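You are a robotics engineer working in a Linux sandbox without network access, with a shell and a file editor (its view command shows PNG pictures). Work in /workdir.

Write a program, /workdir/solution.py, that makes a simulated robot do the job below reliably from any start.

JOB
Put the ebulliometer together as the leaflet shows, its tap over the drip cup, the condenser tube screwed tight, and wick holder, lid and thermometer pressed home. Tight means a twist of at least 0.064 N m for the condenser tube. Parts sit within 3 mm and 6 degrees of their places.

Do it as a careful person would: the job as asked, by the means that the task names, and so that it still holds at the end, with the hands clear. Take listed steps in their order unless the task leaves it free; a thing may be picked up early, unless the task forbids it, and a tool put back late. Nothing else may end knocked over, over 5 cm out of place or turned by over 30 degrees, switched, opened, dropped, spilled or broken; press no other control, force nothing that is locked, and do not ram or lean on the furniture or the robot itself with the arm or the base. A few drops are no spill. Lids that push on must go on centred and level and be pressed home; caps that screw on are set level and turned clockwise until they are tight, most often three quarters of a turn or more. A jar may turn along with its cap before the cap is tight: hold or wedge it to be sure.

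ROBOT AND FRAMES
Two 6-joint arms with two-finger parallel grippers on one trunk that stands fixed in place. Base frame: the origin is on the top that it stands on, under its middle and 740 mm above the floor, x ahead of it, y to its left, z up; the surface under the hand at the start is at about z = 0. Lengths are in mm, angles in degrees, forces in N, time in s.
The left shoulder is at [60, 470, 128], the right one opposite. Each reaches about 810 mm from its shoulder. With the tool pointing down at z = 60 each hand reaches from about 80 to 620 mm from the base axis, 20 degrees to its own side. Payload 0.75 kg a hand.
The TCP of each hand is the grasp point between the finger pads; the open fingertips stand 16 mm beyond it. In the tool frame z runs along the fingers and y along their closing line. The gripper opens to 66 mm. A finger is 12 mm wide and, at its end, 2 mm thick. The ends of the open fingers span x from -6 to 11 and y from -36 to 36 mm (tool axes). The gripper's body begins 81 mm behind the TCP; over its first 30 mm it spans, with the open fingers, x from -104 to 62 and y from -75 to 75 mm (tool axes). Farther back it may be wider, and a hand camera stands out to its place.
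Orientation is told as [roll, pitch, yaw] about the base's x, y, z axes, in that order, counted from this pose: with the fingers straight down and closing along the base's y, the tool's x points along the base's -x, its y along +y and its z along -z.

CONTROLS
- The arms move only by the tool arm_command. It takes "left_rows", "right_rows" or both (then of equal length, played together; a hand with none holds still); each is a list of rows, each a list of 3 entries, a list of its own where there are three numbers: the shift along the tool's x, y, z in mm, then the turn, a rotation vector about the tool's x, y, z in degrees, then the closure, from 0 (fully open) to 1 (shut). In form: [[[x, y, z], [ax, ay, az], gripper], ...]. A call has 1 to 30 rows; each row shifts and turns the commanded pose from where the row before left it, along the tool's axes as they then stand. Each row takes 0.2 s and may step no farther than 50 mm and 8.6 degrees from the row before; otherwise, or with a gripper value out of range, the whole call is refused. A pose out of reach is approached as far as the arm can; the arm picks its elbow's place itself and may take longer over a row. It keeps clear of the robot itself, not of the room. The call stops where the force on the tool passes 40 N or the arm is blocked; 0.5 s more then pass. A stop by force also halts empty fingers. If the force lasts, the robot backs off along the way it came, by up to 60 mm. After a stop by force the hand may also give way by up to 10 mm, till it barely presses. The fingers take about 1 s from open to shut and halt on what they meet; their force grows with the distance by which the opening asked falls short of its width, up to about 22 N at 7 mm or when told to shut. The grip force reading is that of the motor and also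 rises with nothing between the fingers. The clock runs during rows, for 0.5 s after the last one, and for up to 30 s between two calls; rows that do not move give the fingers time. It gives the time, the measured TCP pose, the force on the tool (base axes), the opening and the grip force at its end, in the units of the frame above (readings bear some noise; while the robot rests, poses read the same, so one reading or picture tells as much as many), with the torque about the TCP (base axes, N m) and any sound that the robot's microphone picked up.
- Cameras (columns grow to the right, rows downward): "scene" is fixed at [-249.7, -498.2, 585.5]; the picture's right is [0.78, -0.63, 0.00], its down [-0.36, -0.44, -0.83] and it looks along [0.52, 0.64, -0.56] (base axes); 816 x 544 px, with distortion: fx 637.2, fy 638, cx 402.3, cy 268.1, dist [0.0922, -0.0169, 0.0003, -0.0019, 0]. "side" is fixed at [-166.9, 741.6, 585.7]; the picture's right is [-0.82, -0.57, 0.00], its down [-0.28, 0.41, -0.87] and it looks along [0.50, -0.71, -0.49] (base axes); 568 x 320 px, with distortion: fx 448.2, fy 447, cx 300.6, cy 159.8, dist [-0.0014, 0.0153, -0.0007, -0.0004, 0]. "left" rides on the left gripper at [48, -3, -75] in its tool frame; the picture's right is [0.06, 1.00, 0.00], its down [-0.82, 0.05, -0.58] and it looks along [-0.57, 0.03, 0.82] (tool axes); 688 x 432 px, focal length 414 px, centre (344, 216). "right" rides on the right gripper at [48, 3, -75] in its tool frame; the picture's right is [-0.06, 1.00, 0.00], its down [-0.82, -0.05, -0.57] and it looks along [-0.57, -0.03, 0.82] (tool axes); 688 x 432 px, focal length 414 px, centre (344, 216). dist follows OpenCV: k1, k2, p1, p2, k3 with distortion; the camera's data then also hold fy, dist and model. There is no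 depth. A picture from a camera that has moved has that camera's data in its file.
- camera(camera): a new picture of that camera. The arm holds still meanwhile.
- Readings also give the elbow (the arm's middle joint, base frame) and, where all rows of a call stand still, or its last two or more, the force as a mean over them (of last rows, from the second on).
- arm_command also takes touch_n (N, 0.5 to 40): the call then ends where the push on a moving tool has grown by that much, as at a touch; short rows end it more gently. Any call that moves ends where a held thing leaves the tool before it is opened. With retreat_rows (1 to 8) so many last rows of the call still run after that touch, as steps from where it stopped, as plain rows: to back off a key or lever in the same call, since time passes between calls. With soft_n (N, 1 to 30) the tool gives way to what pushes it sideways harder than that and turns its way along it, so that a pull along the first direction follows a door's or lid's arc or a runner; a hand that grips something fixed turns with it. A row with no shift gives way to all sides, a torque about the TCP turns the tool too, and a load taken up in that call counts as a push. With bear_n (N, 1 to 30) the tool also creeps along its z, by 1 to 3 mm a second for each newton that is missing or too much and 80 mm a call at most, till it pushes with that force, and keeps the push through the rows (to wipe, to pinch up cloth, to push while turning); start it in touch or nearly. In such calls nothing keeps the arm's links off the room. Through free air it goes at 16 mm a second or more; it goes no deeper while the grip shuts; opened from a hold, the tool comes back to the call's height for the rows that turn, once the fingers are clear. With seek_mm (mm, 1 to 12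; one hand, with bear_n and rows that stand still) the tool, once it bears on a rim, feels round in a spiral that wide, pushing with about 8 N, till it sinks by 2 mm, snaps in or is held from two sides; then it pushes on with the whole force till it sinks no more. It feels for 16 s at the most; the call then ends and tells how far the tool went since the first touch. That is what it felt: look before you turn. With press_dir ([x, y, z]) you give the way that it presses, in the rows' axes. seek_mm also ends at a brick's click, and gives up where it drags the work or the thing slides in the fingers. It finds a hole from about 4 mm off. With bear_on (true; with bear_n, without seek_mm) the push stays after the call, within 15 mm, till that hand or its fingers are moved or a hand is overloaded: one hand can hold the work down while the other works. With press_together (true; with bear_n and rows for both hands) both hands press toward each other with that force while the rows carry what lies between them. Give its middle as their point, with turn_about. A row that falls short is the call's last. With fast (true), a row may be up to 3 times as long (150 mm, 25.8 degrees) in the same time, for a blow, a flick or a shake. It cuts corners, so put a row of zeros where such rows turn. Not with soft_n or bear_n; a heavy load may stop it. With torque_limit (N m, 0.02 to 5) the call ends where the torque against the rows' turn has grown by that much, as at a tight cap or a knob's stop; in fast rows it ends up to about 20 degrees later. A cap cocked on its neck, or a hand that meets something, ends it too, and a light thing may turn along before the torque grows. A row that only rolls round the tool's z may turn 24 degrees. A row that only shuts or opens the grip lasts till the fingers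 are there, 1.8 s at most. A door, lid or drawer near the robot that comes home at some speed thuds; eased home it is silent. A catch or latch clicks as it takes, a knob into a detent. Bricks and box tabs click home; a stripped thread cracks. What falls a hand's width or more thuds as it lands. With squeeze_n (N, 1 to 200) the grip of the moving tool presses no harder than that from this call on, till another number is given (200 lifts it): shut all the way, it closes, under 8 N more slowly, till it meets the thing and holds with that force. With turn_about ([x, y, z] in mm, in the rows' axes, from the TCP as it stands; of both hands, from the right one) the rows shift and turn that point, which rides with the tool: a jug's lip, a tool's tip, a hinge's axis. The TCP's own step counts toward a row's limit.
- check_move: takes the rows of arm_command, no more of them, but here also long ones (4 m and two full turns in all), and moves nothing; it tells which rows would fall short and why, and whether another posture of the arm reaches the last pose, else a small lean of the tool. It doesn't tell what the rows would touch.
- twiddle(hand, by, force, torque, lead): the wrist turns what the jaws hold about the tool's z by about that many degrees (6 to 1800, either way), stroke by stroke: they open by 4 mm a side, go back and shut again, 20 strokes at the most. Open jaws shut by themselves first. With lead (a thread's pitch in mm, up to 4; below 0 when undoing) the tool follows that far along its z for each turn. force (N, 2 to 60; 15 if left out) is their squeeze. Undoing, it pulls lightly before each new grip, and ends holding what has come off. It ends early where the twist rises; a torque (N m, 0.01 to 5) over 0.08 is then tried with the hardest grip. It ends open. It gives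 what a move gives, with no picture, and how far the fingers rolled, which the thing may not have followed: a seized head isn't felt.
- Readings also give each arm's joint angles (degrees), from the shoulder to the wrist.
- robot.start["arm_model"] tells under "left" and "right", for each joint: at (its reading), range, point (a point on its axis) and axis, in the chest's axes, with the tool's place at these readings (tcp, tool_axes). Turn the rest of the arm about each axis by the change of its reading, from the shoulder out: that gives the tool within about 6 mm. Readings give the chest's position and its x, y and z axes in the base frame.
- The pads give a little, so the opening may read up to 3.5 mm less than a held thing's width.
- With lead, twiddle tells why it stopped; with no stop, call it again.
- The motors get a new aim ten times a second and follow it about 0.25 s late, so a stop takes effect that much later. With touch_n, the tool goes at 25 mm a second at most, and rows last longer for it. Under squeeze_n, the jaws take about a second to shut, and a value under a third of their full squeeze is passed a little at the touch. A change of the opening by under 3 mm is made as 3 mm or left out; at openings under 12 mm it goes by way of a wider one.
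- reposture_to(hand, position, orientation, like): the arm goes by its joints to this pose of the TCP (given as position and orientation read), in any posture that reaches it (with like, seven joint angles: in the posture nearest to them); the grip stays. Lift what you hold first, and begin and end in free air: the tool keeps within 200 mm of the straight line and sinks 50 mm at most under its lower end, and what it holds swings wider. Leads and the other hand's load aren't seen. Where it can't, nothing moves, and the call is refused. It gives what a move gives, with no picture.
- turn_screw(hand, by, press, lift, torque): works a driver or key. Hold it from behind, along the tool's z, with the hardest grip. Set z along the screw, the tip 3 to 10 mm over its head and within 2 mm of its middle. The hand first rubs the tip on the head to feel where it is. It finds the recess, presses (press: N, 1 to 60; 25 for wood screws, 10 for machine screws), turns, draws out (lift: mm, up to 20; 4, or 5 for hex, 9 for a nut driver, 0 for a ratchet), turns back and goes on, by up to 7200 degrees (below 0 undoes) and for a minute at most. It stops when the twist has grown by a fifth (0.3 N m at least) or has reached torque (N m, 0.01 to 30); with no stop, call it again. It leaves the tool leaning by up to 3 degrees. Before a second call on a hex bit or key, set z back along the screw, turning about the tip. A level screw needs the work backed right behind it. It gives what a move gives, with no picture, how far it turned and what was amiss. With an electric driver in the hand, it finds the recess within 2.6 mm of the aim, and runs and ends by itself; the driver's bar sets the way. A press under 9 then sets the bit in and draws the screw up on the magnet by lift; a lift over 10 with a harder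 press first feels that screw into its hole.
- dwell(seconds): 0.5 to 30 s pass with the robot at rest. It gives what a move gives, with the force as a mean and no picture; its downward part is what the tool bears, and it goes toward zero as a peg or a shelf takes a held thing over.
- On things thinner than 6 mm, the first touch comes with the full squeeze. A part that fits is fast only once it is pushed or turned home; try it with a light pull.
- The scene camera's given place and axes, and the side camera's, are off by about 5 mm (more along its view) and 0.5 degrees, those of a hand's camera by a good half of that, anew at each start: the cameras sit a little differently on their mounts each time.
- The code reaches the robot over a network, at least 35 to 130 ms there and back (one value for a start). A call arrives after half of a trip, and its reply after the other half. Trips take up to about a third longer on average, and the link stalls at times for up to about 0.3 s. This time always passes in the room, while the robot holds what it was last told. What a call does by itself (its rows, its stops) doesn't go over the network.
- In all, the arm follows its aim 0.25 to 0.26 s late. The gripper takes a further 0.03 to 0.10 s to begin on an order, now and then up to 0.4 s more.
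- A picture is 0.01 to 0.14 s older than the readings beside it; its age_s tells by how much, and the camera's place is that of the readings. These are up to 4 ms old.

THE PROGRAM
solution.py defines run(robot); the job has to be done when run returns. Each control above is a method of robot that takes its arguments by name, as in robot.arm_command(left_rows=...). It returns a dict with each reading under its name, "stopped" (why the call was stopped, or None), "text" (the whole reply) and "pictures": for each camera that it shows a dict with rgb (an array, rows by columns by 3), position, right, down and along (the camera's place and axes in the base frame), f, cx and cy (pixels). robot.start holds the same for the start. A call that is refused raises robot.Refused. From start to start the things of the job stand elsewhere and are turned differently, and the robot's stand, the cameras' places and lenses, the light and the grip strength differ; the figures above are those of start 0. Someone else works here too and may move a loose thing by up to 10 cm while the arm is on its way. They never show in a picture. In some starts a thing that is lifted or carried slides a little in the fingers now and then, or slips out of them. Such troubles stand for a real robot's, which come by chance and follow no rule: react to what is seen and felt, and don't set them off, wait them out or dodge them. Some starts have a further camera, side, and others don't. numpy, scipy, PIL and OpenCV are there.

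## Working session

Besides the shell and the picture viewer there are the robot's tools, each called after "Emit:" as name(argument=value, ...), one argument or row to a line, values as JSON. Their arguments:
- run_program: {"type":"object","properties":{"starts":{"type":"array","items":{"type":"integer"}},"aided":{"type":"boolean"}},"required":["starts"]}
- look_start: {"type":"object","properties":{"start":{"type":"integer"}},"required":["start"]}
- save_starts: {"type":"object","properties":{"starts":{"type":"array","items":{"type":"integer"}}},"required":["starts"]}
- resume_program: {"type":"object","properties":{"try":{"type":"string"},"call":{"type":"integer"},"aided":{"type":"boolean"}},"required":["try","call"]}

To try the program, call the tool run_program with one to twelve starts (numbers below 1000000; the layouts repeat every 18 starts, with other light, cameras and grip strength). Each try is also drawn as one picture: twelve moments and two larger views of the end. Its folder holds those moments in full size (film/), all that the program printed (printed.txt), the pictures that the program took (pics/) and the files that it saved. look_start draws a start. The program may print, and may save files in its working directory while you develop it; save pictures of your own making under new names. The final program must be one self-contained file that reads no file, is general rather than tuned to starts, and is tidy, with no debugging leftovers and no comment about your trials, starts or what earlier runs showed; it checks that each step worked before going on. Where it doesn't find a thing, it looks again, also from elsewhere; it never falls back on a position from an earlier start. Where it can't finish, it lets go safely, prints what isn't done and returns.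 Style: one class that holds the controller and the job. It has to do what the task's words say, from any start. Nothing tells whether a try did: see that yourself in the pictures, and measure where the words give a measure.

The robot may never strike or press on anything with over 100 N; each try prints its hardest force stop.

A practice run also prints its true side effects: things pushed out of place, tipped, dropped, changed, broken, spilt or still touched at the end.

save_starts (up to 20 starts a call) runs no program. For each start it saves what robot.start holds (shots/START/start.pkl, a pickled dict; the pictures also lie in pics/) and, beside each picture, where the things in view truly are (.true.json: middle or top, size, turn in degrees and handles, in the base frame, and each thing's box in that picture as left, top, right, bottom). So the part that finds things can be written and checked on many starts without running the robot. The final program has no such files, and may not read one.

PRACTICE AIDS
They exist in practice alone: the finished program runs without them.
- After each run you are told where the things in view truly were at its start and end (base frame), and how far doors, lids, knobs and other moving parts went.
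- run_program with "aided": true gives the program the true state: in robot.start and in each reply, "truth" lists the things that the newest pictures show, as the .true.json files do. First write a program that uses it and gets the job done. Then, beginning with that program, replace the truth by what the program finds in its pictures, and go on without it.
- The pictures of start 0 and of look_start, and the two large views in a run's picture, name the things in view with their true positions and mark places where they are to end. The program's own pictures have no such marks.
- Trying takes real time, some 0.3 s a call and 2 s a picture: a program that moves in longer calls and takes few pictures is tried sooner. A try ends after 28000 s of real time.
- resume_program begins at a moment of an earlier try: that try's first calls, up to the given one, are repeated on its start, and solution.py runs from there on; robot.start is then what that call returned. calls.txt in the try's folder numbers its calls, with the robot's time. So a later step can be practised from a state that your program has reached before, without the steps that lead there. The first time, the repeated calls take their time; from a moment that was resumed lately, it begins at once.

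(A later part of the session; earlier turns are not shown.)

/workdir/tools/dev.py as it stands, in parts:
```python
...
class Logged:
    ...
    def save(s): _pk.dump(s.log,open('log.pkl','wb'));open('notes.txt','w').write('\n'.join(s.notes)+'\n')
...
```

View /workdir/runs/033_start201/film.png

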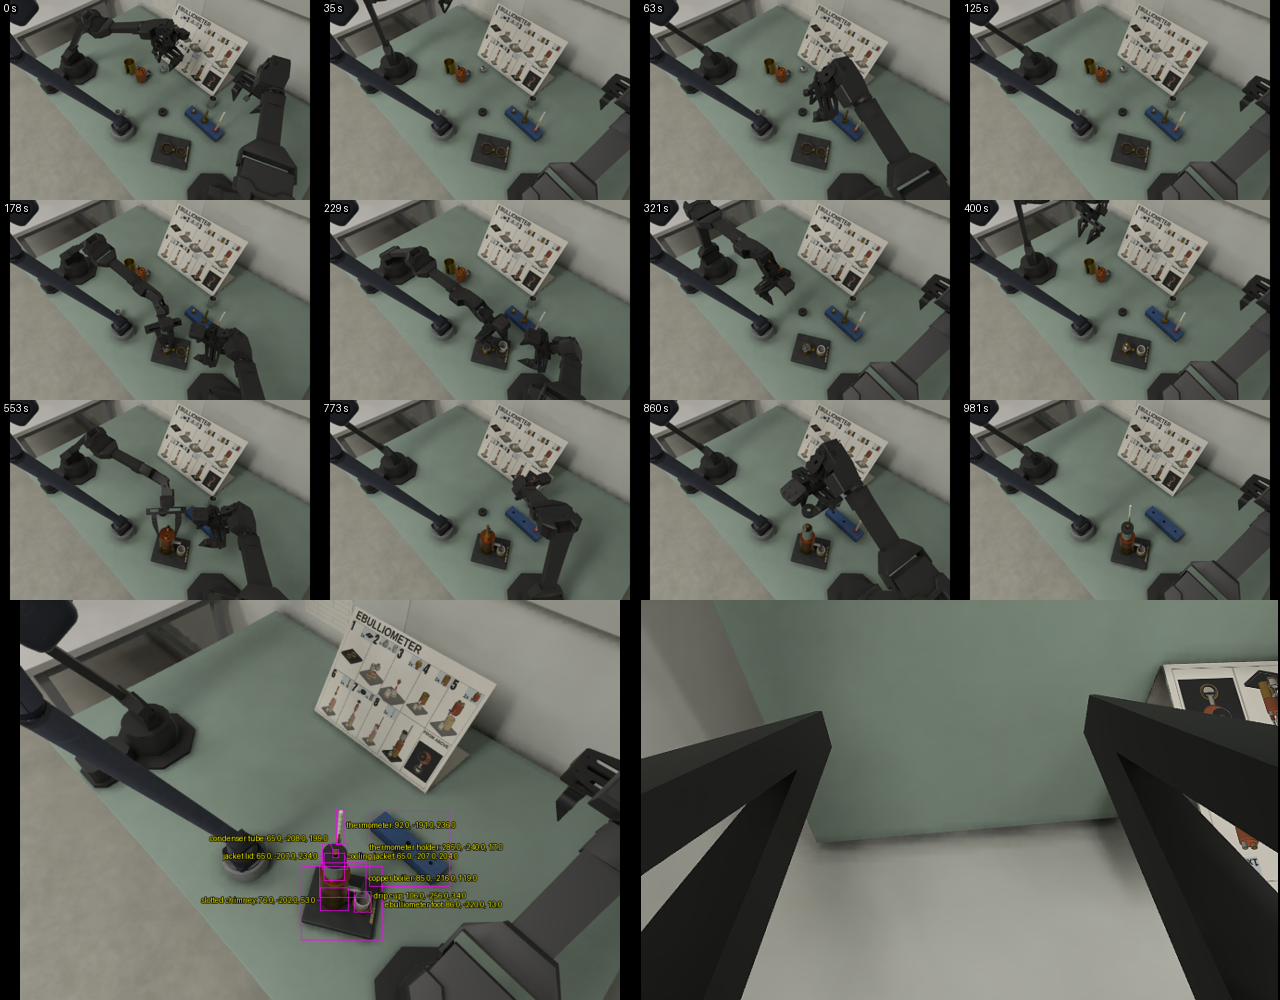

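```bash
cd /workdir && ls runs/033_start201 runs/033_start201/film runs/033_start201/pics | head -80; wc -l runs/033_start201/calls.txt; head -30 runs/033_start201/calls.txt | cut -c1-220
```

```text
runs/033_start201:
calls.txt
film
film.png
pics
printed.txt
solution.py

runs/033_start201/film:
00_0s.png
01_35s.png
02_63s.png
03_125s.png
04_178s.png
05_229s.png
06_321s.png
07_400s.png
08_553s.png
09_773s.png
10_860s.png
11_981s.png

runs/033_start201/pics:
000_left.json
000_left.png
000_right.json
000_right.png
000_scene.json
000_scene.png
000_side.json
000_side.png
006_left.json
006_left.png
009_left.json
009_left.png
011_left.json
011_left.png
014_left.json
014_left.png
016_left.json
016_left.png
019_left.json
019_left.png
021_left.json
021_left.png
024_left.json
024_left.png
026_left.json
026_left.png
029_left.json
029_left.png
032_left.json
032_left.png
035_left.json
035_left.png
039_right.json
039_right.png
041_right.json
041_right.png
043_right.json
043_right.png
046_right.json
046_right.png
048_right.json
048_right.png
051_right.json
051_right.png
053_right.json
053_right.png
056_right.json
056_right.png
058_right.json
058_right.png
061_right.json
061_right.png
064_right.json
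064_right.png
067_right.json
067_right.png
071_left.json
628 runs/033_start201/calls.txt
1 3.0 s arm_command
2 4.8 s arm_command
3 6.6 s arm_command
4 11.2 s arm_command
5 11.3 s camera
6 13.5 s arm_command
7 13.6 s camera
8 16.1 s arm_command
9 16.2 s camera
10 18.7 s arm_command
11 18.8 s camera
12 21.7 s arm_command
13 21.8 s camera
14 23.9 s arm_command
15 24.0 s camera
16 26.2 s arm_command
17 26.3 s camera
18 29.6 s arm_command
19 29.7 s camera
20 34.6 s arm_command
21 34.7 s camera
22 36.8 s arm_command
23 36.9 s camera
24 42.4 s arm_command
25 42.5 s camera
26 48.1 s arm_command
27 48.2 s camera
28 51.1 s arm_command
29 55.7 s arm_command
30 55.8 s camera
```

```bash
cd /workdir && awk '$2>205 && $2<335' runs/033_start201/calls.txt | grep camera | awk '{printf "%s@%s ", $1,$2}'; echo; ls runs/033_start201/pics/*.png | sed 's/.*\///' | tr '\n' ' ' | cut -c1-2500; sed -n 1,60p src/f_skills.py | head -5; grep -n "def effort" -A32 solution.py
```

```text
108@207.3 114@219.6 116@224.4 118@228.7 122@235.4 124@237.1 126@238.7 130@244.1 132@246.5 134@248.2 144@256.4 150@263.7 152@267.6 154@269.2 156@270.9 159@276.4 163@289.2 165@295.3 167@298.7 170@309.9 172@312.3 173@321.5 177@331.6 
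000_left.png 000_right.png 000_scene.png 000_side.png 006_left.png 009_left.png 011_left.png 014_left.png 016_left.png 019_left.png 021_left.png 024_left.png 026_left.png 029_left.png 032_left.png 035_left.png 039_right.png 041_right.png 043_right.png 046_right.png 048_right.png 051_right.png 053_right.png 056_right.png 058_right.png 061_right.png 064_right.png 067_right.png 071_left.png 077_left.png 084_left.png 087_right.png 089_right.png 091_right.png 094_right.png 097_right.png 109_right.png 116_right.png 121_right.png 127_left.png 132_left.png 139_left.png 141_right.png 144_right.png 148_right.png 150_right.png 152_right.png 157_right.png 159_right.png 161_right.png 172_right.png 178_right.png 180_right.png 182_right.png 185_right.png 188_right.png 193_right.png 195_right.png 197_right.png 201_left.png 203_left.png 204_right.png 209_right.png 214_right.png 222_right.png 224_left.png 226_left.png 229_left.png 231_left.png 234_left.png 236_left.png 258_left.png 263_left.png 268_left.png 277_left.png 279_right.png 281_right.png 283_right.png 298_right.png 304_right.png 307_right.png 314_left.png 321_left.png 328_left.png 332_right.png 334_right.png 338_right.png 345_right.png 349_right.png 354_right.png 361_right.png 365_right.png 369_right.png 382_right.png 388_right.png 391_right.png 397_right.png 402_right.png 409_right.png 411_left.png 414_left.png 416_left.png 419_left.png 421_left.png 423_left.png 432_left.png 438_left.png 440_left.png 445_right.png 450_right.png 452_left.png 455_left.png 463_left.png 471_left.png 478_left.png 485_left.png 494_left.png 496_left.png 498_left.png 500_left.png 504_left.png 507_left.png 509_left.png 511_left.png 516_right.png 522_right.png 529_right.png 531_left.png 533_left.png 535_left.png 537_left.png 539_left.png 541_left.png 543_left.png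 561_left.png 567_left.png 569_left.png 572_left.png 574_left.png 576_left.png 580_right.png 585_right.png 592_right.png 594_left.png 596_left.png 598_left.png 600_left.png 602_left.png 604_left.png 615_left.png 623_left.png 629_right.png 634_right.png 638_right.png 640_left.png 642_left.png 644_left.png 647_left.png 649_left.png 651_left.png 663_left.png 673_left.png 676_right.png 678_right.png 

    # ------------------------------------------------------------ watching a part

    def seat(self, name):
        return self.where(STEPS[name].base) @ STEPS[name].seat
1321:    def effort(self, hand, tools, gap, ignore=()):
1322-        """A price for tool poses that grows near obstacles and the joints' limits."""
1323-        joints = self.joints_for(hand, tools)
1324-        margin = np.degrees(joint_margin(joints))
1325-        prices = np.full(margin.shape, np.inf)
1326-        reached = margin > 1.5
1327-        if reached.any():
1328-            balls = arm_balls(self.frames(hand, joints[reached]), gap)
1329-            room = self.room(hand, balls, ignore, PARKED)
1330-            crowding = (np.exp(-room.clip(0) / (1 + 0.3 * balls[..., 3])) * balls[..., 3] / 4).sum(-1)
1331-            prices[reached] = np.where(room.min(-1) > -1, crowding + 6 * np.exp(-margin[reached] / 9), np.inf)
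1332-        return prices
1333-
1334-    def access(self, hand, tools, gap, ignore=()):
1335-        """The price of reaching each tool pose, and the shift of the tool from which it is best reached."""
1336-        prices = np.array([sum(self.effort(hand, tools @ pose(share * way), gap, ignore) for share in (0.5, 1)) / 2
1337-                           for way in WAYS_IN])
1338-        for blind in self.blind:
1339-            offsets = inv(blind) @ tools
1340-            prices += 8 * ((norm(offsets[..., :3, 3], axis=-1) < 20) & (offsets[..., 2, 2] > 0.8))
1341-        return self.effort(hand, tools, gap, ignore) + prices.min(0), WAYS_IN[prices.argmin(0)]
1342-
1343-    def plan(self, name, start, goal, arrival, any_turn):
1344-        """The hand and grip that take a part best from one pose to another, and its turn there."""
1345-        gap, best = open_gap(name), SimpleNamespace(price=np.inf)
1346-        leans = LEANS if is_upright(start) else HEADINGS
1347-        shares = (1, 0.65) if name in SLENDER and not is_upright(start) else [1]  # of the usual height of the grip
1348-        leans, shares = (grid.reshape(-1, 1) for grid in np.meshgrid(leans, shares))
1349-        holds = grips(shares * STEPS[name].tips, leans, HEADINGS)
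1350-        fingertips = np.array([(x, y * gap / 2, 16) for x in (-2, 8) for y in (-1, 1)])
1351-        lowest = placed(start @ holds, fingertips)[..., 2].min(-1)
1352-        holds = inv(start) @ shift(z=(1.5 - lowest).clip(0, 6)) @ start @ holds
1353-        for hand in SIDE:
```

```bash
cd /workdir && python3 - <<'E'
from PIL import Image, ImageDraw
import glob
names=['150_right','157_right','161_right','172_right','178_right','182_right','185_right','188_right','193_right','197_right','201_left','204_right','209_right','214_right','222_right','224_left']
W,H=400,251
im=Image.new('RGB',(4*W,4*H))
for i,n in enumerate(names):
    p=Image.open(f'runs/033_start201/pics/{n}.png').convert('RGB').resize((W,H))
    ImageDraw.Draw(p).text((4,4),n,fill=(255,255,0))
    im.paste(p,((i%4)*W,(i//4)*H))
im.save('view/c9_201_cup.png')
E
```

```text
(no output)
```

View /workdir/view/c9_201_cup.png

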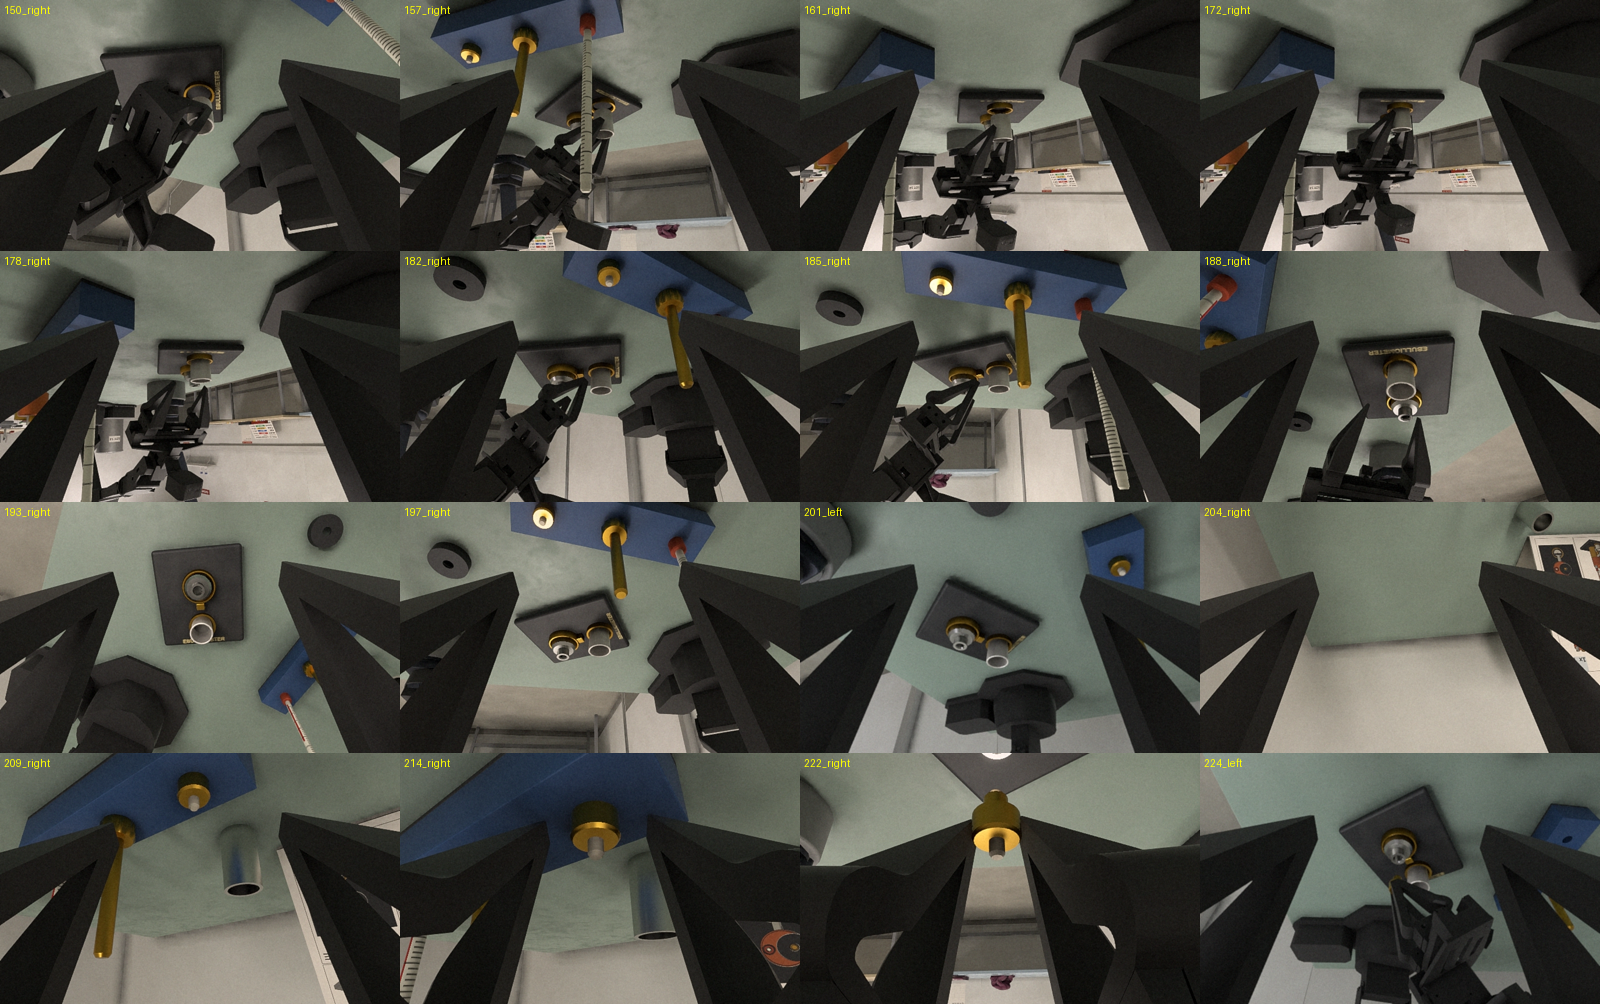

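```bash
cd /workdir && grep -n "fingers do not hold" -B22 -A6 solution.py | sed -n 1,110p; for k in 203 204; do ls runs/033_start$k/pics/*.png | sed 's/.*\///;s/.png//' | tr '\n' ' ' | cut -c1-1900; echo; done
```

```text
1403-        self.unsettle([name], spread(1.5, 0.2))
1404-        self.confirm(name, plan)
1405-        self.closure[hand] = 1 - plan.gap / OPEN
1406-        for share in (0.6, 0.35, 0.15):
1407-            tool = self.where(name) @ plan.grip @ pose(share * plan.way)
1408-            self.step_to(hand, self.joints_for(hand, tool), pace=15, rest=0)
1409-        self.settle(hand, self.where(name) @ plan.grip, PAD[:3, 3], 1.5, 1.5, 3)
1410-        self.confirm(name, plan)
1411-        self.settle(hand, self.where(name) @ plan.grip, PAD[:3, 3], 1.1, 1.1, 4)
1412-
1413-    def confirm(self, name, plan):
1414-        fit = self.look(plan.hand)[name]
1415-        if not fit or fit.support < GOOD_SUPPORT:
1416-            self.lost |= {name, "rack"} if name in RACKED and name not in self.origin else {name}
1417-            self.blind.append(self.where(name) @ plan.grip)
1418-            raise RuntimeError(f"the {name} does not show where it was")
1419-
1420-    def holds(self, name):
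1421-        return abs(self.gap(self.holder[name]) - STEPS[name].width + 1.2) < 4
1422-
1423-    def check_grip(self, name):
1424-        if not self.holds(name):
1425:            raise RuntimeError(f"the fingers do not hold the {name}")
1426-
1427-    def clasp(self, name, plan):
1428-        self.hand_over(name, plan.hand)
1429-        self.set_gap(plan.hand, 0, squeeze_n=STEPS[name].squeeze)
1430-        self.poses[name] = shift(y=-(self.poses[name] @ plan.grip @ PAD)[1, 3]) @ self.poses[name]
1431-        self.loosen(name, 0.5)
000_left 000_right 000_scene 000_side 006_left 009_left 011_left 014_left 016_left 019_left 021_left 024_left 027_left 029_left 032_left 035_left 039_right 041_right 043_right 046_right 049_right 051_right 053_right 056_right 059_right 061_right 064_right 067_right 071_left 078_left 091_right 095_right 099_right 103_left 105_left 108_left 113_left 120_left 122_right 124_right 127_right 131_right 133_right 145_right 152_right 156_right 160_left 165_left 171_left 173_right 175_right 177_right 180_right 182_right 184_right 195_right 202_right 204_right 207_right 211_left 216_left 221_left 224_right 226_right 229_right 231_right 233_right 235_right 245_right 255_right 260_left 265_left 275_left 277_left 279_left 283_right 285_right 289_left 294_left 300_left 302_right 305_right 308_right 319_right 325_right 329_right 334_left 339_left 345_left 348_right 350_right 353_right 365_right 371_right 376_right 381_left 386_left 396_left 398_right 400_right 403_right 405_right 407_right 409_right 418_right 425_right 427_right 430_left 435_left 437_right 440_right 446_right 454_right 461_right 469_right 477_right 479_right 481_right 485_right 488_right 494_left 501_left 507_left 509_right 512_right 514_right 517_right 519_right 522_right 524_right 541_right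 547_right 549_right 553_right 558_left 563_left 569_left 571_right 573_right 575_right 577_right 580_right 582_right 594_right 602_right 606_right 611_right 616_right 618_left 620_left 625_left 627_left 629_left 637_left 646_left 649_left 652_left 

000_left 000_right 000_scene 000_side 006_left 009_left 011_left 014_left 016_left 019_left 021_left 024_left 026_left 029_left 032_left 035_left 039_right 041_right 043_right 046_right 048_right 051_right 053_right 056_right 058_right 061_right 064_right 067_right 071_left 077_left 084_left 086_right 088_right 093_right 097_right 099_right 110_right 117_right 122_right 126_left 131_left 138_left 140_right 142_right 146_right 148_right 150_right 152_right 162_right 169_right 172_right 176_right 181_right 188_right 190_left 193_left 196_left 198_left 200_left 202_left 226_left 230_left 235_left 244_left 246_left 249_left 252_left 257_left 264_left 267_right 269_right 272_right 283_right 290_right 295_right 302_left 307_left 313_left 315_right 317_right 322_right 324_right 336_right 342_right 347_right 353_right 359_right 365_right 367_left 369_left 372_left 375_left 377_left 379_left 390_left 396_left 399_left 403_left 408_left 414_right 417_right 423_right 429_right 436_right 450_right 452_right 454_right 456_right 460_right 463_right 469_right 475_right 482_right 484_left 487_left 491_left 493_left 496_left 498_left 500_left 503_left 521_left 527_left 530_left 532_left 534_left 536_left 540_right 546_right 552_right 554_left 556_left 559_left 561_left 563_left 565_left 578_left 586_left 590_right 596_right 604_right 606_left 609_left 613_left 615_left 617_left 619_left 632_left 641_left 647_left 650_left 
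```

View /workdir/runs/033_start203/film.png

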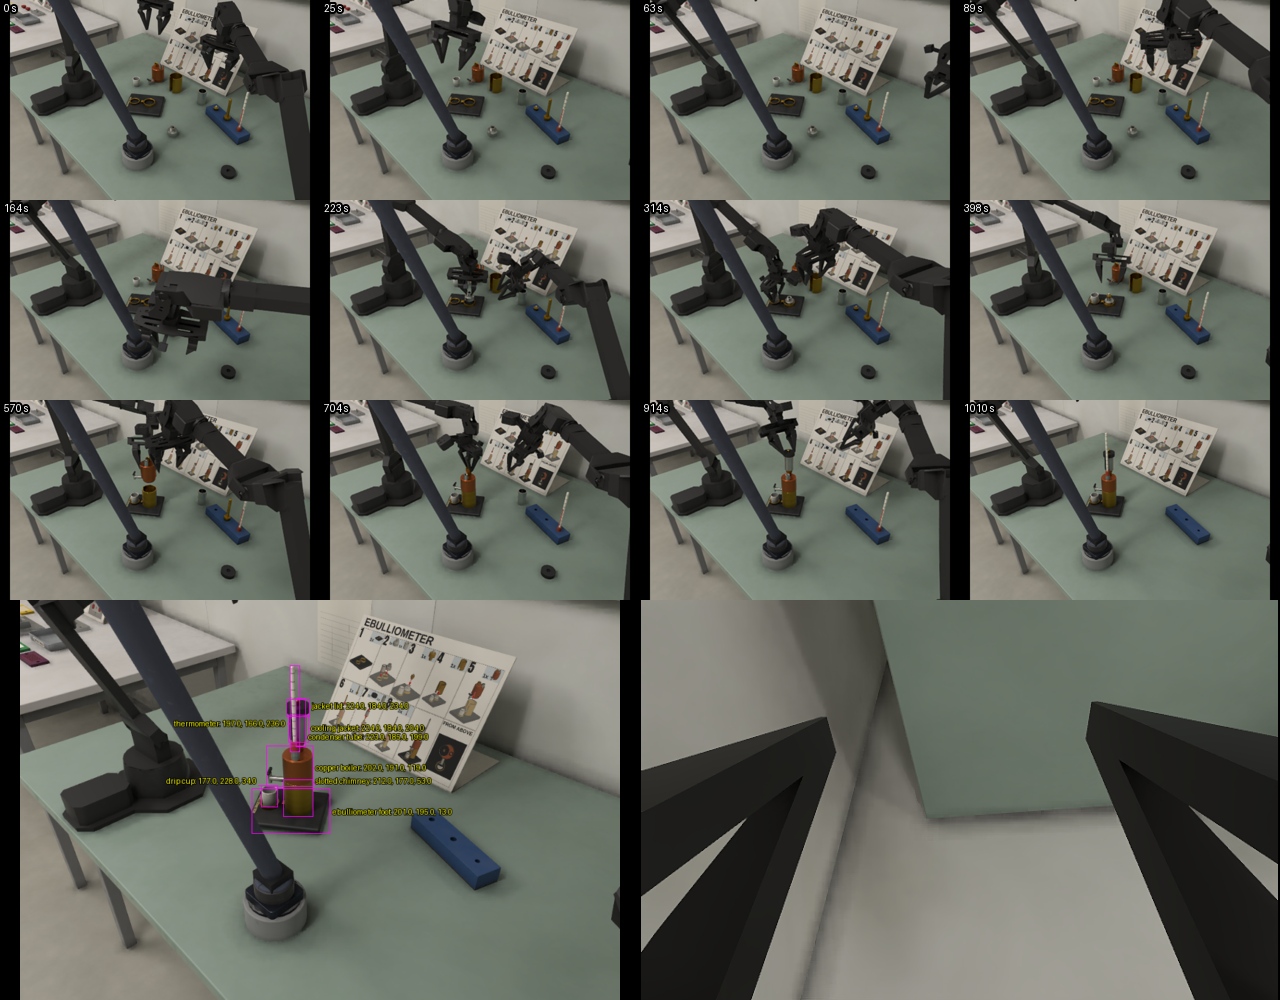

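View /workdir/runs/033_start204/film.png

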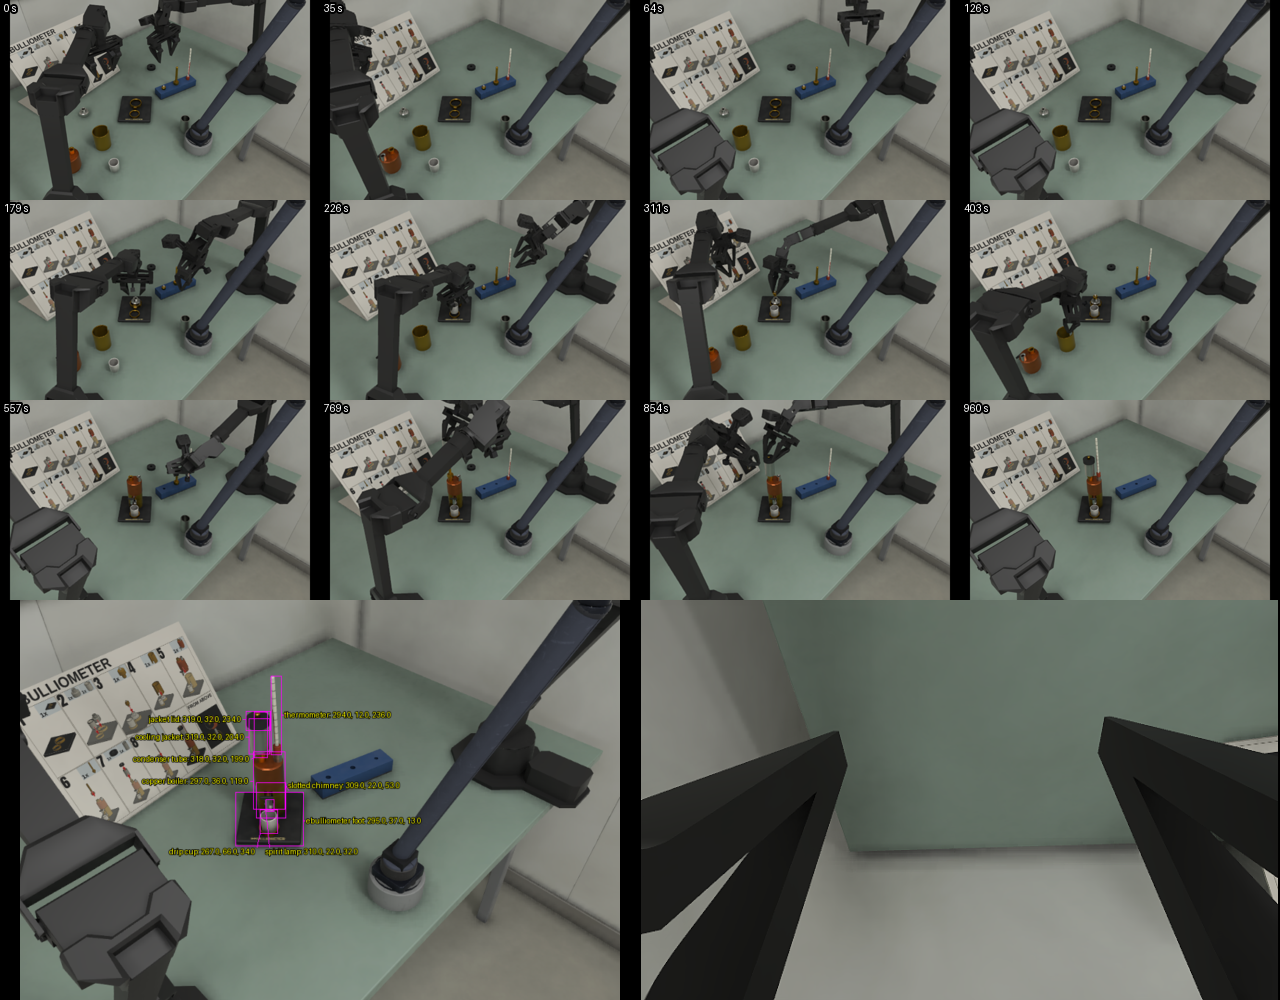

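```bash
cd /workdir && python3 - <<'E'
from PIL import Image, ImageDraw
rows=[('203',['071_left','078_left','091_right','095_right','103_left','108_left']),
      ('203',['260_left','265_left','275_left','277_left','289_left','294_left']),
      ('204',['230_left','235_left','244_left','246_left','252_left','257_left'])]
W,H=320,201
im=Image.new('RGB',(6*W,3*H))
for r,(k,names) in enumerate(rows):
  for i,n in enumerate(names):
    p=Image.open(f'runs/033_start{k}/pics/{n}.png').convert('RGB').resize((W,H))
    ImageDraw.Draw(p).text((4,4),k+' '+n,fill=(255,255,0))
    im.paste(p,(i*W,r*H))
im.save('view/c9_slips.png')
E
sed -n 1427,1475p solution.py; for k in 203; do sed -n 55,80p runs/033_start$k/calls.txt | tr '\n' ';'; done
```

```text
    def clasp(self, name, plan):
        self.hand_over(name, plan.hand)
        self.set_gap(plan.hand, 0, squeeze_n=STEPS[name].squeeze)
        self.poses[name] = shift(y=-(self.poses[name] @ plan.grip @ PAD)[1, 3]) @ self.poses[name]
        self.loosen(name, 0.5)
        self.check_grip(name)

    def take(self, name, plan):
        self.reach(name, plan)
        self.origin[name], self.grip = self.where(name), plan.grip
        self.clasp(name, plan)
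        self.glide(plan.hand, shift(z=LIFT) @ self.tool(plan.hand), pace=8)
        self.check_grip(name)

    def loosen(self, name, slide):
        """Allows for a slide of a held thing along the pads."""
        doubt = np.diag(np.r_[1, 0.4, 1, radians([0.6, 1.5, 0.6])] * slide) ** 2
        self.unsettle([name], doubt, inv(self.poses[name]) @ PAD)

    def carry(self, name, frame):
        """Brings a held thing to a pose and sees how it then sits in the fingers."""
        hand = self.holder[name]
        self.travel(hand, self.joints_for(hand, self.tool_for(name, frame)))
        self.check_grip(name)
        self.loosen(name, 2.5)
        self.look(hand)

    def release(self, name):
        """Takes the strain out of the arm, sets the thing down again if that has raised it, and lets go."""
        hand = self.holder[name]
        resting_tool = self.tool(hand)
        self.bear(name, [2, 0])
        if (self.tool(hand) - resting_tool)[2, 3] > 3:
            self.glide(hand, shift(z=1) @ resting_tool, pace=4)
        self.hand_over(name, None)
        self.set_gap(hand, open_gap(name))
        self.back_off(hand)
        self.unsettle([name], spread(1.2, 1.5, 1.5, 0 if SHAPES[name].round else 2))

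    def back_off(self, hand):
        """Draws the loose fingers away, by the way that has most room, and opens them."""
        paths = [self.tool(hand) @ pose([way / 2, way]) for way in WAYS_OUT]
        paths = [path for path in paths if joint_margin(self.joints_for(hand, path[-1])) > -0.05]
        if paths:
            self.glide(hand, min(paths, key=lambda path: self.effort(hand, path, self.gap(hand)).sum())[-1], pace=10)
        self.set_gap(hand, OPEN)

    def put_down(self, name, frame):
        self.carry(name, shift(z=LIFT) @ frame)
55 132.9 s camera;56 134.1 s arm_command;57 135.0 s arm_command;58 135.8 s arm_command;59 136.9 s arm_command;60 137.9 s arm_command;61 138.0 s camera;62 139.2 s arm_command;63 140.2 s arm_command;64 141.7 s arm_command;65 143.9 s arm_command;66 145.2 s arm_command;67 147.2 s arm_command;68 148.9 s arm_command;69 150.0 s arm_command;70 154.6 s arm_command;71 159.5 s arm_command;72 159.6 s camera;73 163.7 s arm_command;74 164.9 s arm_command;75 165.0 s camera;76 166.3 s arm_command;77 169.5 s arm_command;78 170.8 s arm_command;79 170.9 s camera;80 176.1 s arm_command;
```

View /workdir/view/c9_slips.png

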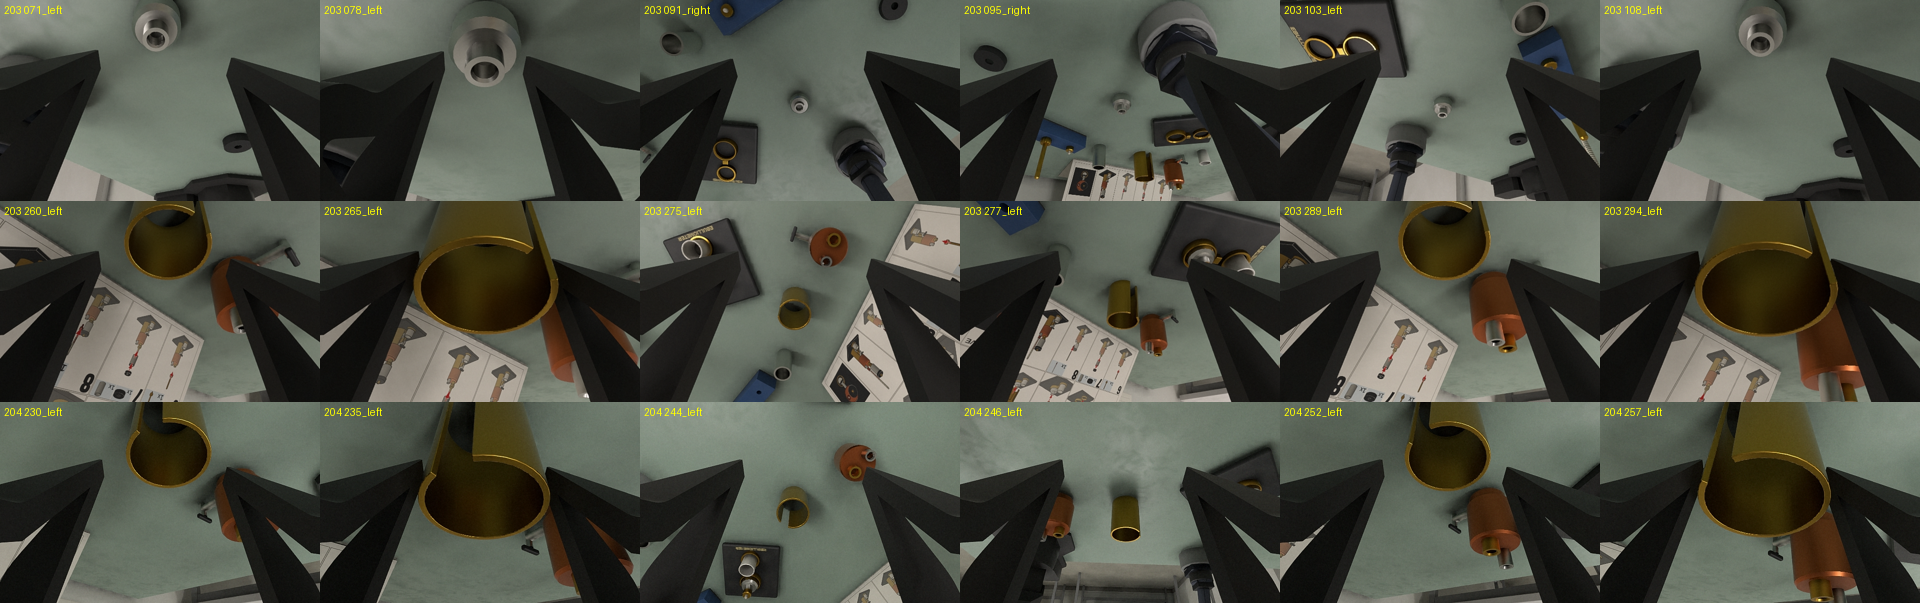

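Emit:
run_program(
  starts=[212,213,214,215,216,217],
)

```text
start 212: the program ran to its end; ended at 836 s after 548 calls; force stops 0; side effects: none; picture: runs/034_start212/film.png
truly, at the start (base frame, mm): ebulliometer foot middle [267.0, -84.0, 13.0], turned -179.0 degrees; spirit lamp middle [184.0, 40.0, 17.0], turned -154.0 degrees; slotted chimney middle [107.0, 211.0, 38.0], turned -150.0 degrees; copper boiler middle [332.0, 178.0, 47.0], turned -139.0 degrees; cooling jacket middle [116.0, -231.0, 31.0], turned 41.0 degrees; drip cup middle [441.0, 178.0, 19.0], turned 105.0 degrees; wick holder middle [418.0, -213.0, 38.0], turned -116.0 degrees; condenser tube middle [390.0, -272.0, 74.0], turned -116.0 degrees; jacket lid middle [273.0, -267.0, 7.0], turned 78.0 degrees; thermometer middle [361.0, -330.0, 105.0], turned -116.0 degrees; thermometer holder middle [390.0, -272.0, 17.0], turned -116.0 degrees
truly, at the end (base frame, mm): ebulliometer foot middle [267.0, -84.0, 13.0], turned -179.0 degrees; spirit lamp middle [268.0, -104.0, 32.0], turned -106.0 degrees; slotted chimney middle [267.0, -103.0, 53.0], turned -179.0 degrees; copper boiler middle [267.0, -84.0, 119.0], turned -178.0 degrees; cooling jacket middle [280.0, -100.0, 204.0], turned 141.0 degrees; drip cup middle [266.0, -43.0, 34.0], turned -178.0 degrees; wick holder middle [268.0, -104.0, 53.0], turned 63.0 degrees; condenser tube middle [280.0, -101.0, 199.0], turned 32.0 degrees; jacket lid middle [280.0, -100.0, 234.0], turned 155.0 degrees; thermometer middle [247.0, -102.0, 236.0], turned 30.0 degrees; thermometer holder middle [388.0, -274.0, 17.0], turned -116.0 degrees
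The ebulliometer is assembled.

start 213: the program ran to its end; ended at 950 s after 608 calls; force stops 0; side effects: none; picture: runs/034_start213/film.png
truly, at the start (base frame, mm): ebulliometer foot middle [358.0, -147.0, 13.0], turned 0.0 degrees; spirit lamp middle [157.0, 59.0, 17.0], turned -128.0 degrees; slotted chimney middle [228.0, 247.0, 38.0], turned -159.0 degrees; copper boiler middle [436.0, 9.0, 47.0], turned -153.0 degrees; cooling jacket middle [233.0, -517.0, 31.0], turned 46.0 degrees; drip cup middle [375.0, 132.0, 19.0], turned 62.0 degrees; wick holder middle [451.0, -293.0, 38.0], turned -104.0 degrees; condenser tube middle [435.0, -356.0, 74.0], turned -104.0 degrees; jacket lid middle [166.0, -289.0, 7.0], turned 10.0 degrees; thermometer middle [419.0, -419.0, 105.0], turned -104.0 degrees; thermometer holder middle [435.0, -356.0, 17.0], turned -104.0 degrees; ebulliometer leaflet middle [642.0, 26.0, 133.0], turned -95.0 degrees
truly, at the end (base frame, mm): ebulliometer foot middle [358.0, -147.0, 13.0], turned 0.0 degrees; spirit lamp middle [359.0, -126.0, 32.0], turned -99.0 degrees; slotted chimney middle [359.0, -126.0, 53.0], turned 0.0 degrees; copper boiler middle [359.0, -143.0, 119.0], turned 0.0 degrees; cooling jacket middle [347.0, -126.0, 204.0], turned -163.0 degrees; drip cup middle [359.0, -190.0, 34.0], turned 20.0 degrees; wick holder middle [359.0, -126.0, 53.0], turned -73.0 degrees; condenser tube middle [346.0, -126.0, 199.0], turned -59.0 degrees; jacket lid middle [347.0, -126.0, 234.0], turned 84.0 degrees; thermometer middle [379.0, -127.0, 236.0], turned 45.0 degrees; thermometer holder middle [434.0, -358.0, 17.0], turned -104.0 degrees
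Trying again: the right arm was stopped: stopped in row 2 (right hand): the held thing left the tool; the commanded pose is now the measured one.
The ebulliometer is assembled.

start 214: the program ran to its end; ended at 860 s after 553 calls; force stops 0; side effects: none; picture: runs/034_start214/film.png
truly, at the start (base frame, mm): ebulliometer foot middle [246.0, 17.0, 13.0], turned 140.0 degrees; spirit lamp middle [243.0, 333.0, 17.0], turned 70.0 degrees; slotted chimney middle [443.0, 21.0, 38.0], turned -106.0 degrees; copper boiler middle [425.0, 167.0, 47.0], turned 138.0 degrees; cooling jacket middle [222.0, -149.0, 31.0], turned 41.0 degrees; drip cup middle [232.0, 197.0, 19.0], turned 26.0 degrees; wick holder middle [344.0, -287.0, 38.0], turned -66.0 degrees; condenser tube middle [370.0, -346.0, 74.0], turned -66.0 degrees; jacket lid middle [365.0, -192.0, 7.0], turned -150.0 degrees; thermometer middle [396.0, -406.0, 105.0], turned -66.0 degrees; ebulliometer leaflet middle [608.0, 23.0, 133.0], turned -91.0 degrees; thermometer holder middle [370.0, -346.0, 17.0], turned -66.0 degrees
truly, at the end (base frame, mm): ebulliometer foot middle [246.0, 17.0, 13.0], turned 140.0 degrees; spirit lamp middle [233.0, 1.0, 32.0], turned -170.0 degrees; slotted chimney middle [232.0, 2.0, 53.0], turned 138.0 degrees; copper boiler middle [245.0, 15.0, 119.0], turned 139.0 degrees; cooling jacket middle [243.0, -6.0, 204.0], turned -46.0 degrees; drip cup middle [272.0, 48.0, 34.0], turned -130.0 degrees; wick holder middle [233.0, 1.0, 53.0], turned 111.0 degrees; condenser tube middle [243.0, -6.0, 199.0], turned 94.0 degrees; jacket lid middle [243.0, -6.0, 234.0], turned -40.0 degrees; thermometer middle [219.0, 14.0, 236.0], turned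 95.0 degrees; thermometer holder middle [370.0, -347.0, 17.0], turned -66.0 degrees
The ebulliometer is assembled.

start 215: the program ran to its end; ended at 852 s after 565 calls; force stops 0; side effects: none; picture: runs/034_start215/film.png
truly, at the start (base frame, mm): ebulliometer foot middle [345.0, 58.0, 13.0], turned -179.0 degrees; spirit lamp middle [516.0, 288.0, 17.0], turned 105.0 degrees; slotted chimney middle [20.0, 203.0, 38.0], turned 121.0 degrees; copper boiler middle [301.0, 392.0, 47.0], turned 104.0 degrees; cooling jacket middle [108.0, 155.0, 31.0], turned -140.0 degrees; drip cup middle [385.0, 210.0, 19.0], turned 15.0 degrees; wick holder middle [394.0, -73.0, 38.0], turned -101.0 degrees; condenser tube middle [382.0, -137.0, 74.0], turned -101.0 degrees; jacket lid middle [135.0, -144.0, 7.0], turned -117.0 degrees; thermometer middle [370.0, -201.0, 105.0], turned -101.0 degrees; thermometer holder middle [382.0, -137.0, 17.0], turned -101.0 degrees; ebulliometer leaflet middle [569.0, -10.0, 133.0], turned -95.0 degrees
truly, at the end (base frame, mm): ebulliometer foot middle [345.0, 58.0, 13.0], turned -179.0 degrees; spirit lamp middle [346.0, 38.0, 32.0], turned 73.0 degrees; slotted chimney middle [346.0, 38.0, 53.0], turned -178.0 degrees; copper boiler middle [344.0, 56.0, 119.0], turned -178.0 degrees; cooling jacket middle [358.0, 39.0, 204.0], turned -73.0 degrees; drip cup middle [344.0, 99.0, 34.0], turned 32.0 degrees; wick holder middle [346.0, 38.0, 53.0], turned -45.0 degrees; condenser tube middle [358.0, 40.0, 199.0], turned -72.0 degrees; jacket lid middle [358.0, 39.0, 234.0], turned -81.0 degrees; thermometer middle [326.0, 38.0, 236.0], turned -86.0 degrees
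The ebulliometer is assembled.

start 216: the program ran to its end; ended at 872 s after 569 calls; force stops 0; side effects: none; picture: runs/034_start216/film.png
truly, at the start (base frame, mm): ebulliometer foot middle [296.0, 75.0, 13.0], turned -175.0 degrees; spirit lamp middle [57.0, 181.0, 17.0], turned 129.0 degrees; slotted chimney middle [184.0, 220.0, 38.0], turned 87.0 degrees; copper boiler middle [430.0, 406.0, 47.0], turned 84.0 degrees; cooling jacket middle [424.0, -185.0, 31.0], turned 99.0 degrees; drip cup middle [170.0, 126.0, 19.0], turned -131.0 degrees; wick holder middle [297.0, -74.0, 38.0], turned -87.0 degrees; condenser tube middle [300.0, -139.0, 74.0], turned -87.0 degrees; jacket lid middle [150.0, -221.0, 7.0], turned -138.0 degrees; thermometer middle [304.0, -204.0, 105.0], turned -87.0 degrees; thermometer holder middle [300.0, -139.0, 17.0], turned -87.0 degrees; ebulliometer leaflet middle [518.0, 74.0, 133.0], turned -87.0 degrees
truly, at the end (base frame, mm): ebulliometer foot middle [296.0, 75.0, 13.0], turned -175.0 degrees; spirit lamp middle [297.0, 56.0, 32.0], turned -53.0 degrees; slotted chimney middle [297.0, 55.0, 53.0], turned -178.0 degrees; copper boiler middle [296.0, 73.0, 119.0], turned -175.0 degrees; cooling jacket middle [311.0, 56.0, 204.0], turned 70.0 degrees; drip cup middle [292.0, 117.0, 34.0], turned -84.0 degrees; wick holder middle [297.0, 56.0, 53.0], turned -24.0 degrees; condenser tube middle [310.0, 57.0, 199.0], turned 20.0 degrees; jacket lid middle [311.0, 56.0, 234.0], turned -33.0 degrees; thermometer middle [279.0, 54.0, 236.0], turned 36.0 degrees
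The ebulliometer is assembled.

start 217: the program ran to its end; ended at 850 s after 553 calls; force stops 0; side effects: none; picture: runs/034_start217/film.png
truly, at the start (base frame, mm): ebulliometer foot middle [266.0, -19.0, 13.0], turned -29.0 degrees; spirit lamp middle [238.0, 314.0, 17.0], turned -177.0 degrees; slotted chimney middle [199.0, 225.0, 38.0], turned 56.0 degrees; copper boiler middle [352.0, 179.0, 47.0], turned -91.0 degrees; cooling jacket middle [101.0, -90.0, 31.0], turned -5.0 degrees; drip cup middle [443.0, 99.0, 19.0], turned -134.0 degrees; wick holder middle [377.0, -225.0, 38.0], turned -85.0 degrees; condenser tube middle [383.0, -289.0, 74.0], turned -85.0 degrees; jacket lid middle [426.0, -133.0, 7.0], turned -74.0 degrees; thermometer middle [389.0, -354.0, 105.0], turned -85.0 degrees; thermometer holder middle [383.0, -289.0, 17.0], turned -85.0 degrees; ebulliometer leaflet middle [598.0, 13.0, 133.0], turned -94.0 degrees
truly, at the end (base frame, mm): ebulliometer foot middle [266.0, -19.0, 13.0], turned -29.0 degrees; spirit lamp middle [277.0, -1.0, 32.0], turned -96.0 degrees; slotted chimney middle [275.0, -2.0, 53.0], turned -32.0 degrees; copper boiler middle [266.0, -18.0, 119.0], turned -27.0 degrees; cooling jacket middle [262.0, 3.0, 204.0], turned -37.0 degrees; drip cup middle [245.0, -55.0, 34.0], turned -156.0 degrees; wick holder middle [277.0, -1.0, 53.0], turned -27.0 degrees; condenser tube middle [263.0, 3.0, 199.0], turned 80.0 degrees; jacket lid middle [262.0, 3.0, 234.0], turned -101.0 degrees; thermometer middle [290.0, -12.0, 236.0], turned 2.0 degrees; thermometer holder middle [380.0, -291.0, 17.0], turned -83.0 degrees
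The ebulliometer is assembled.
```

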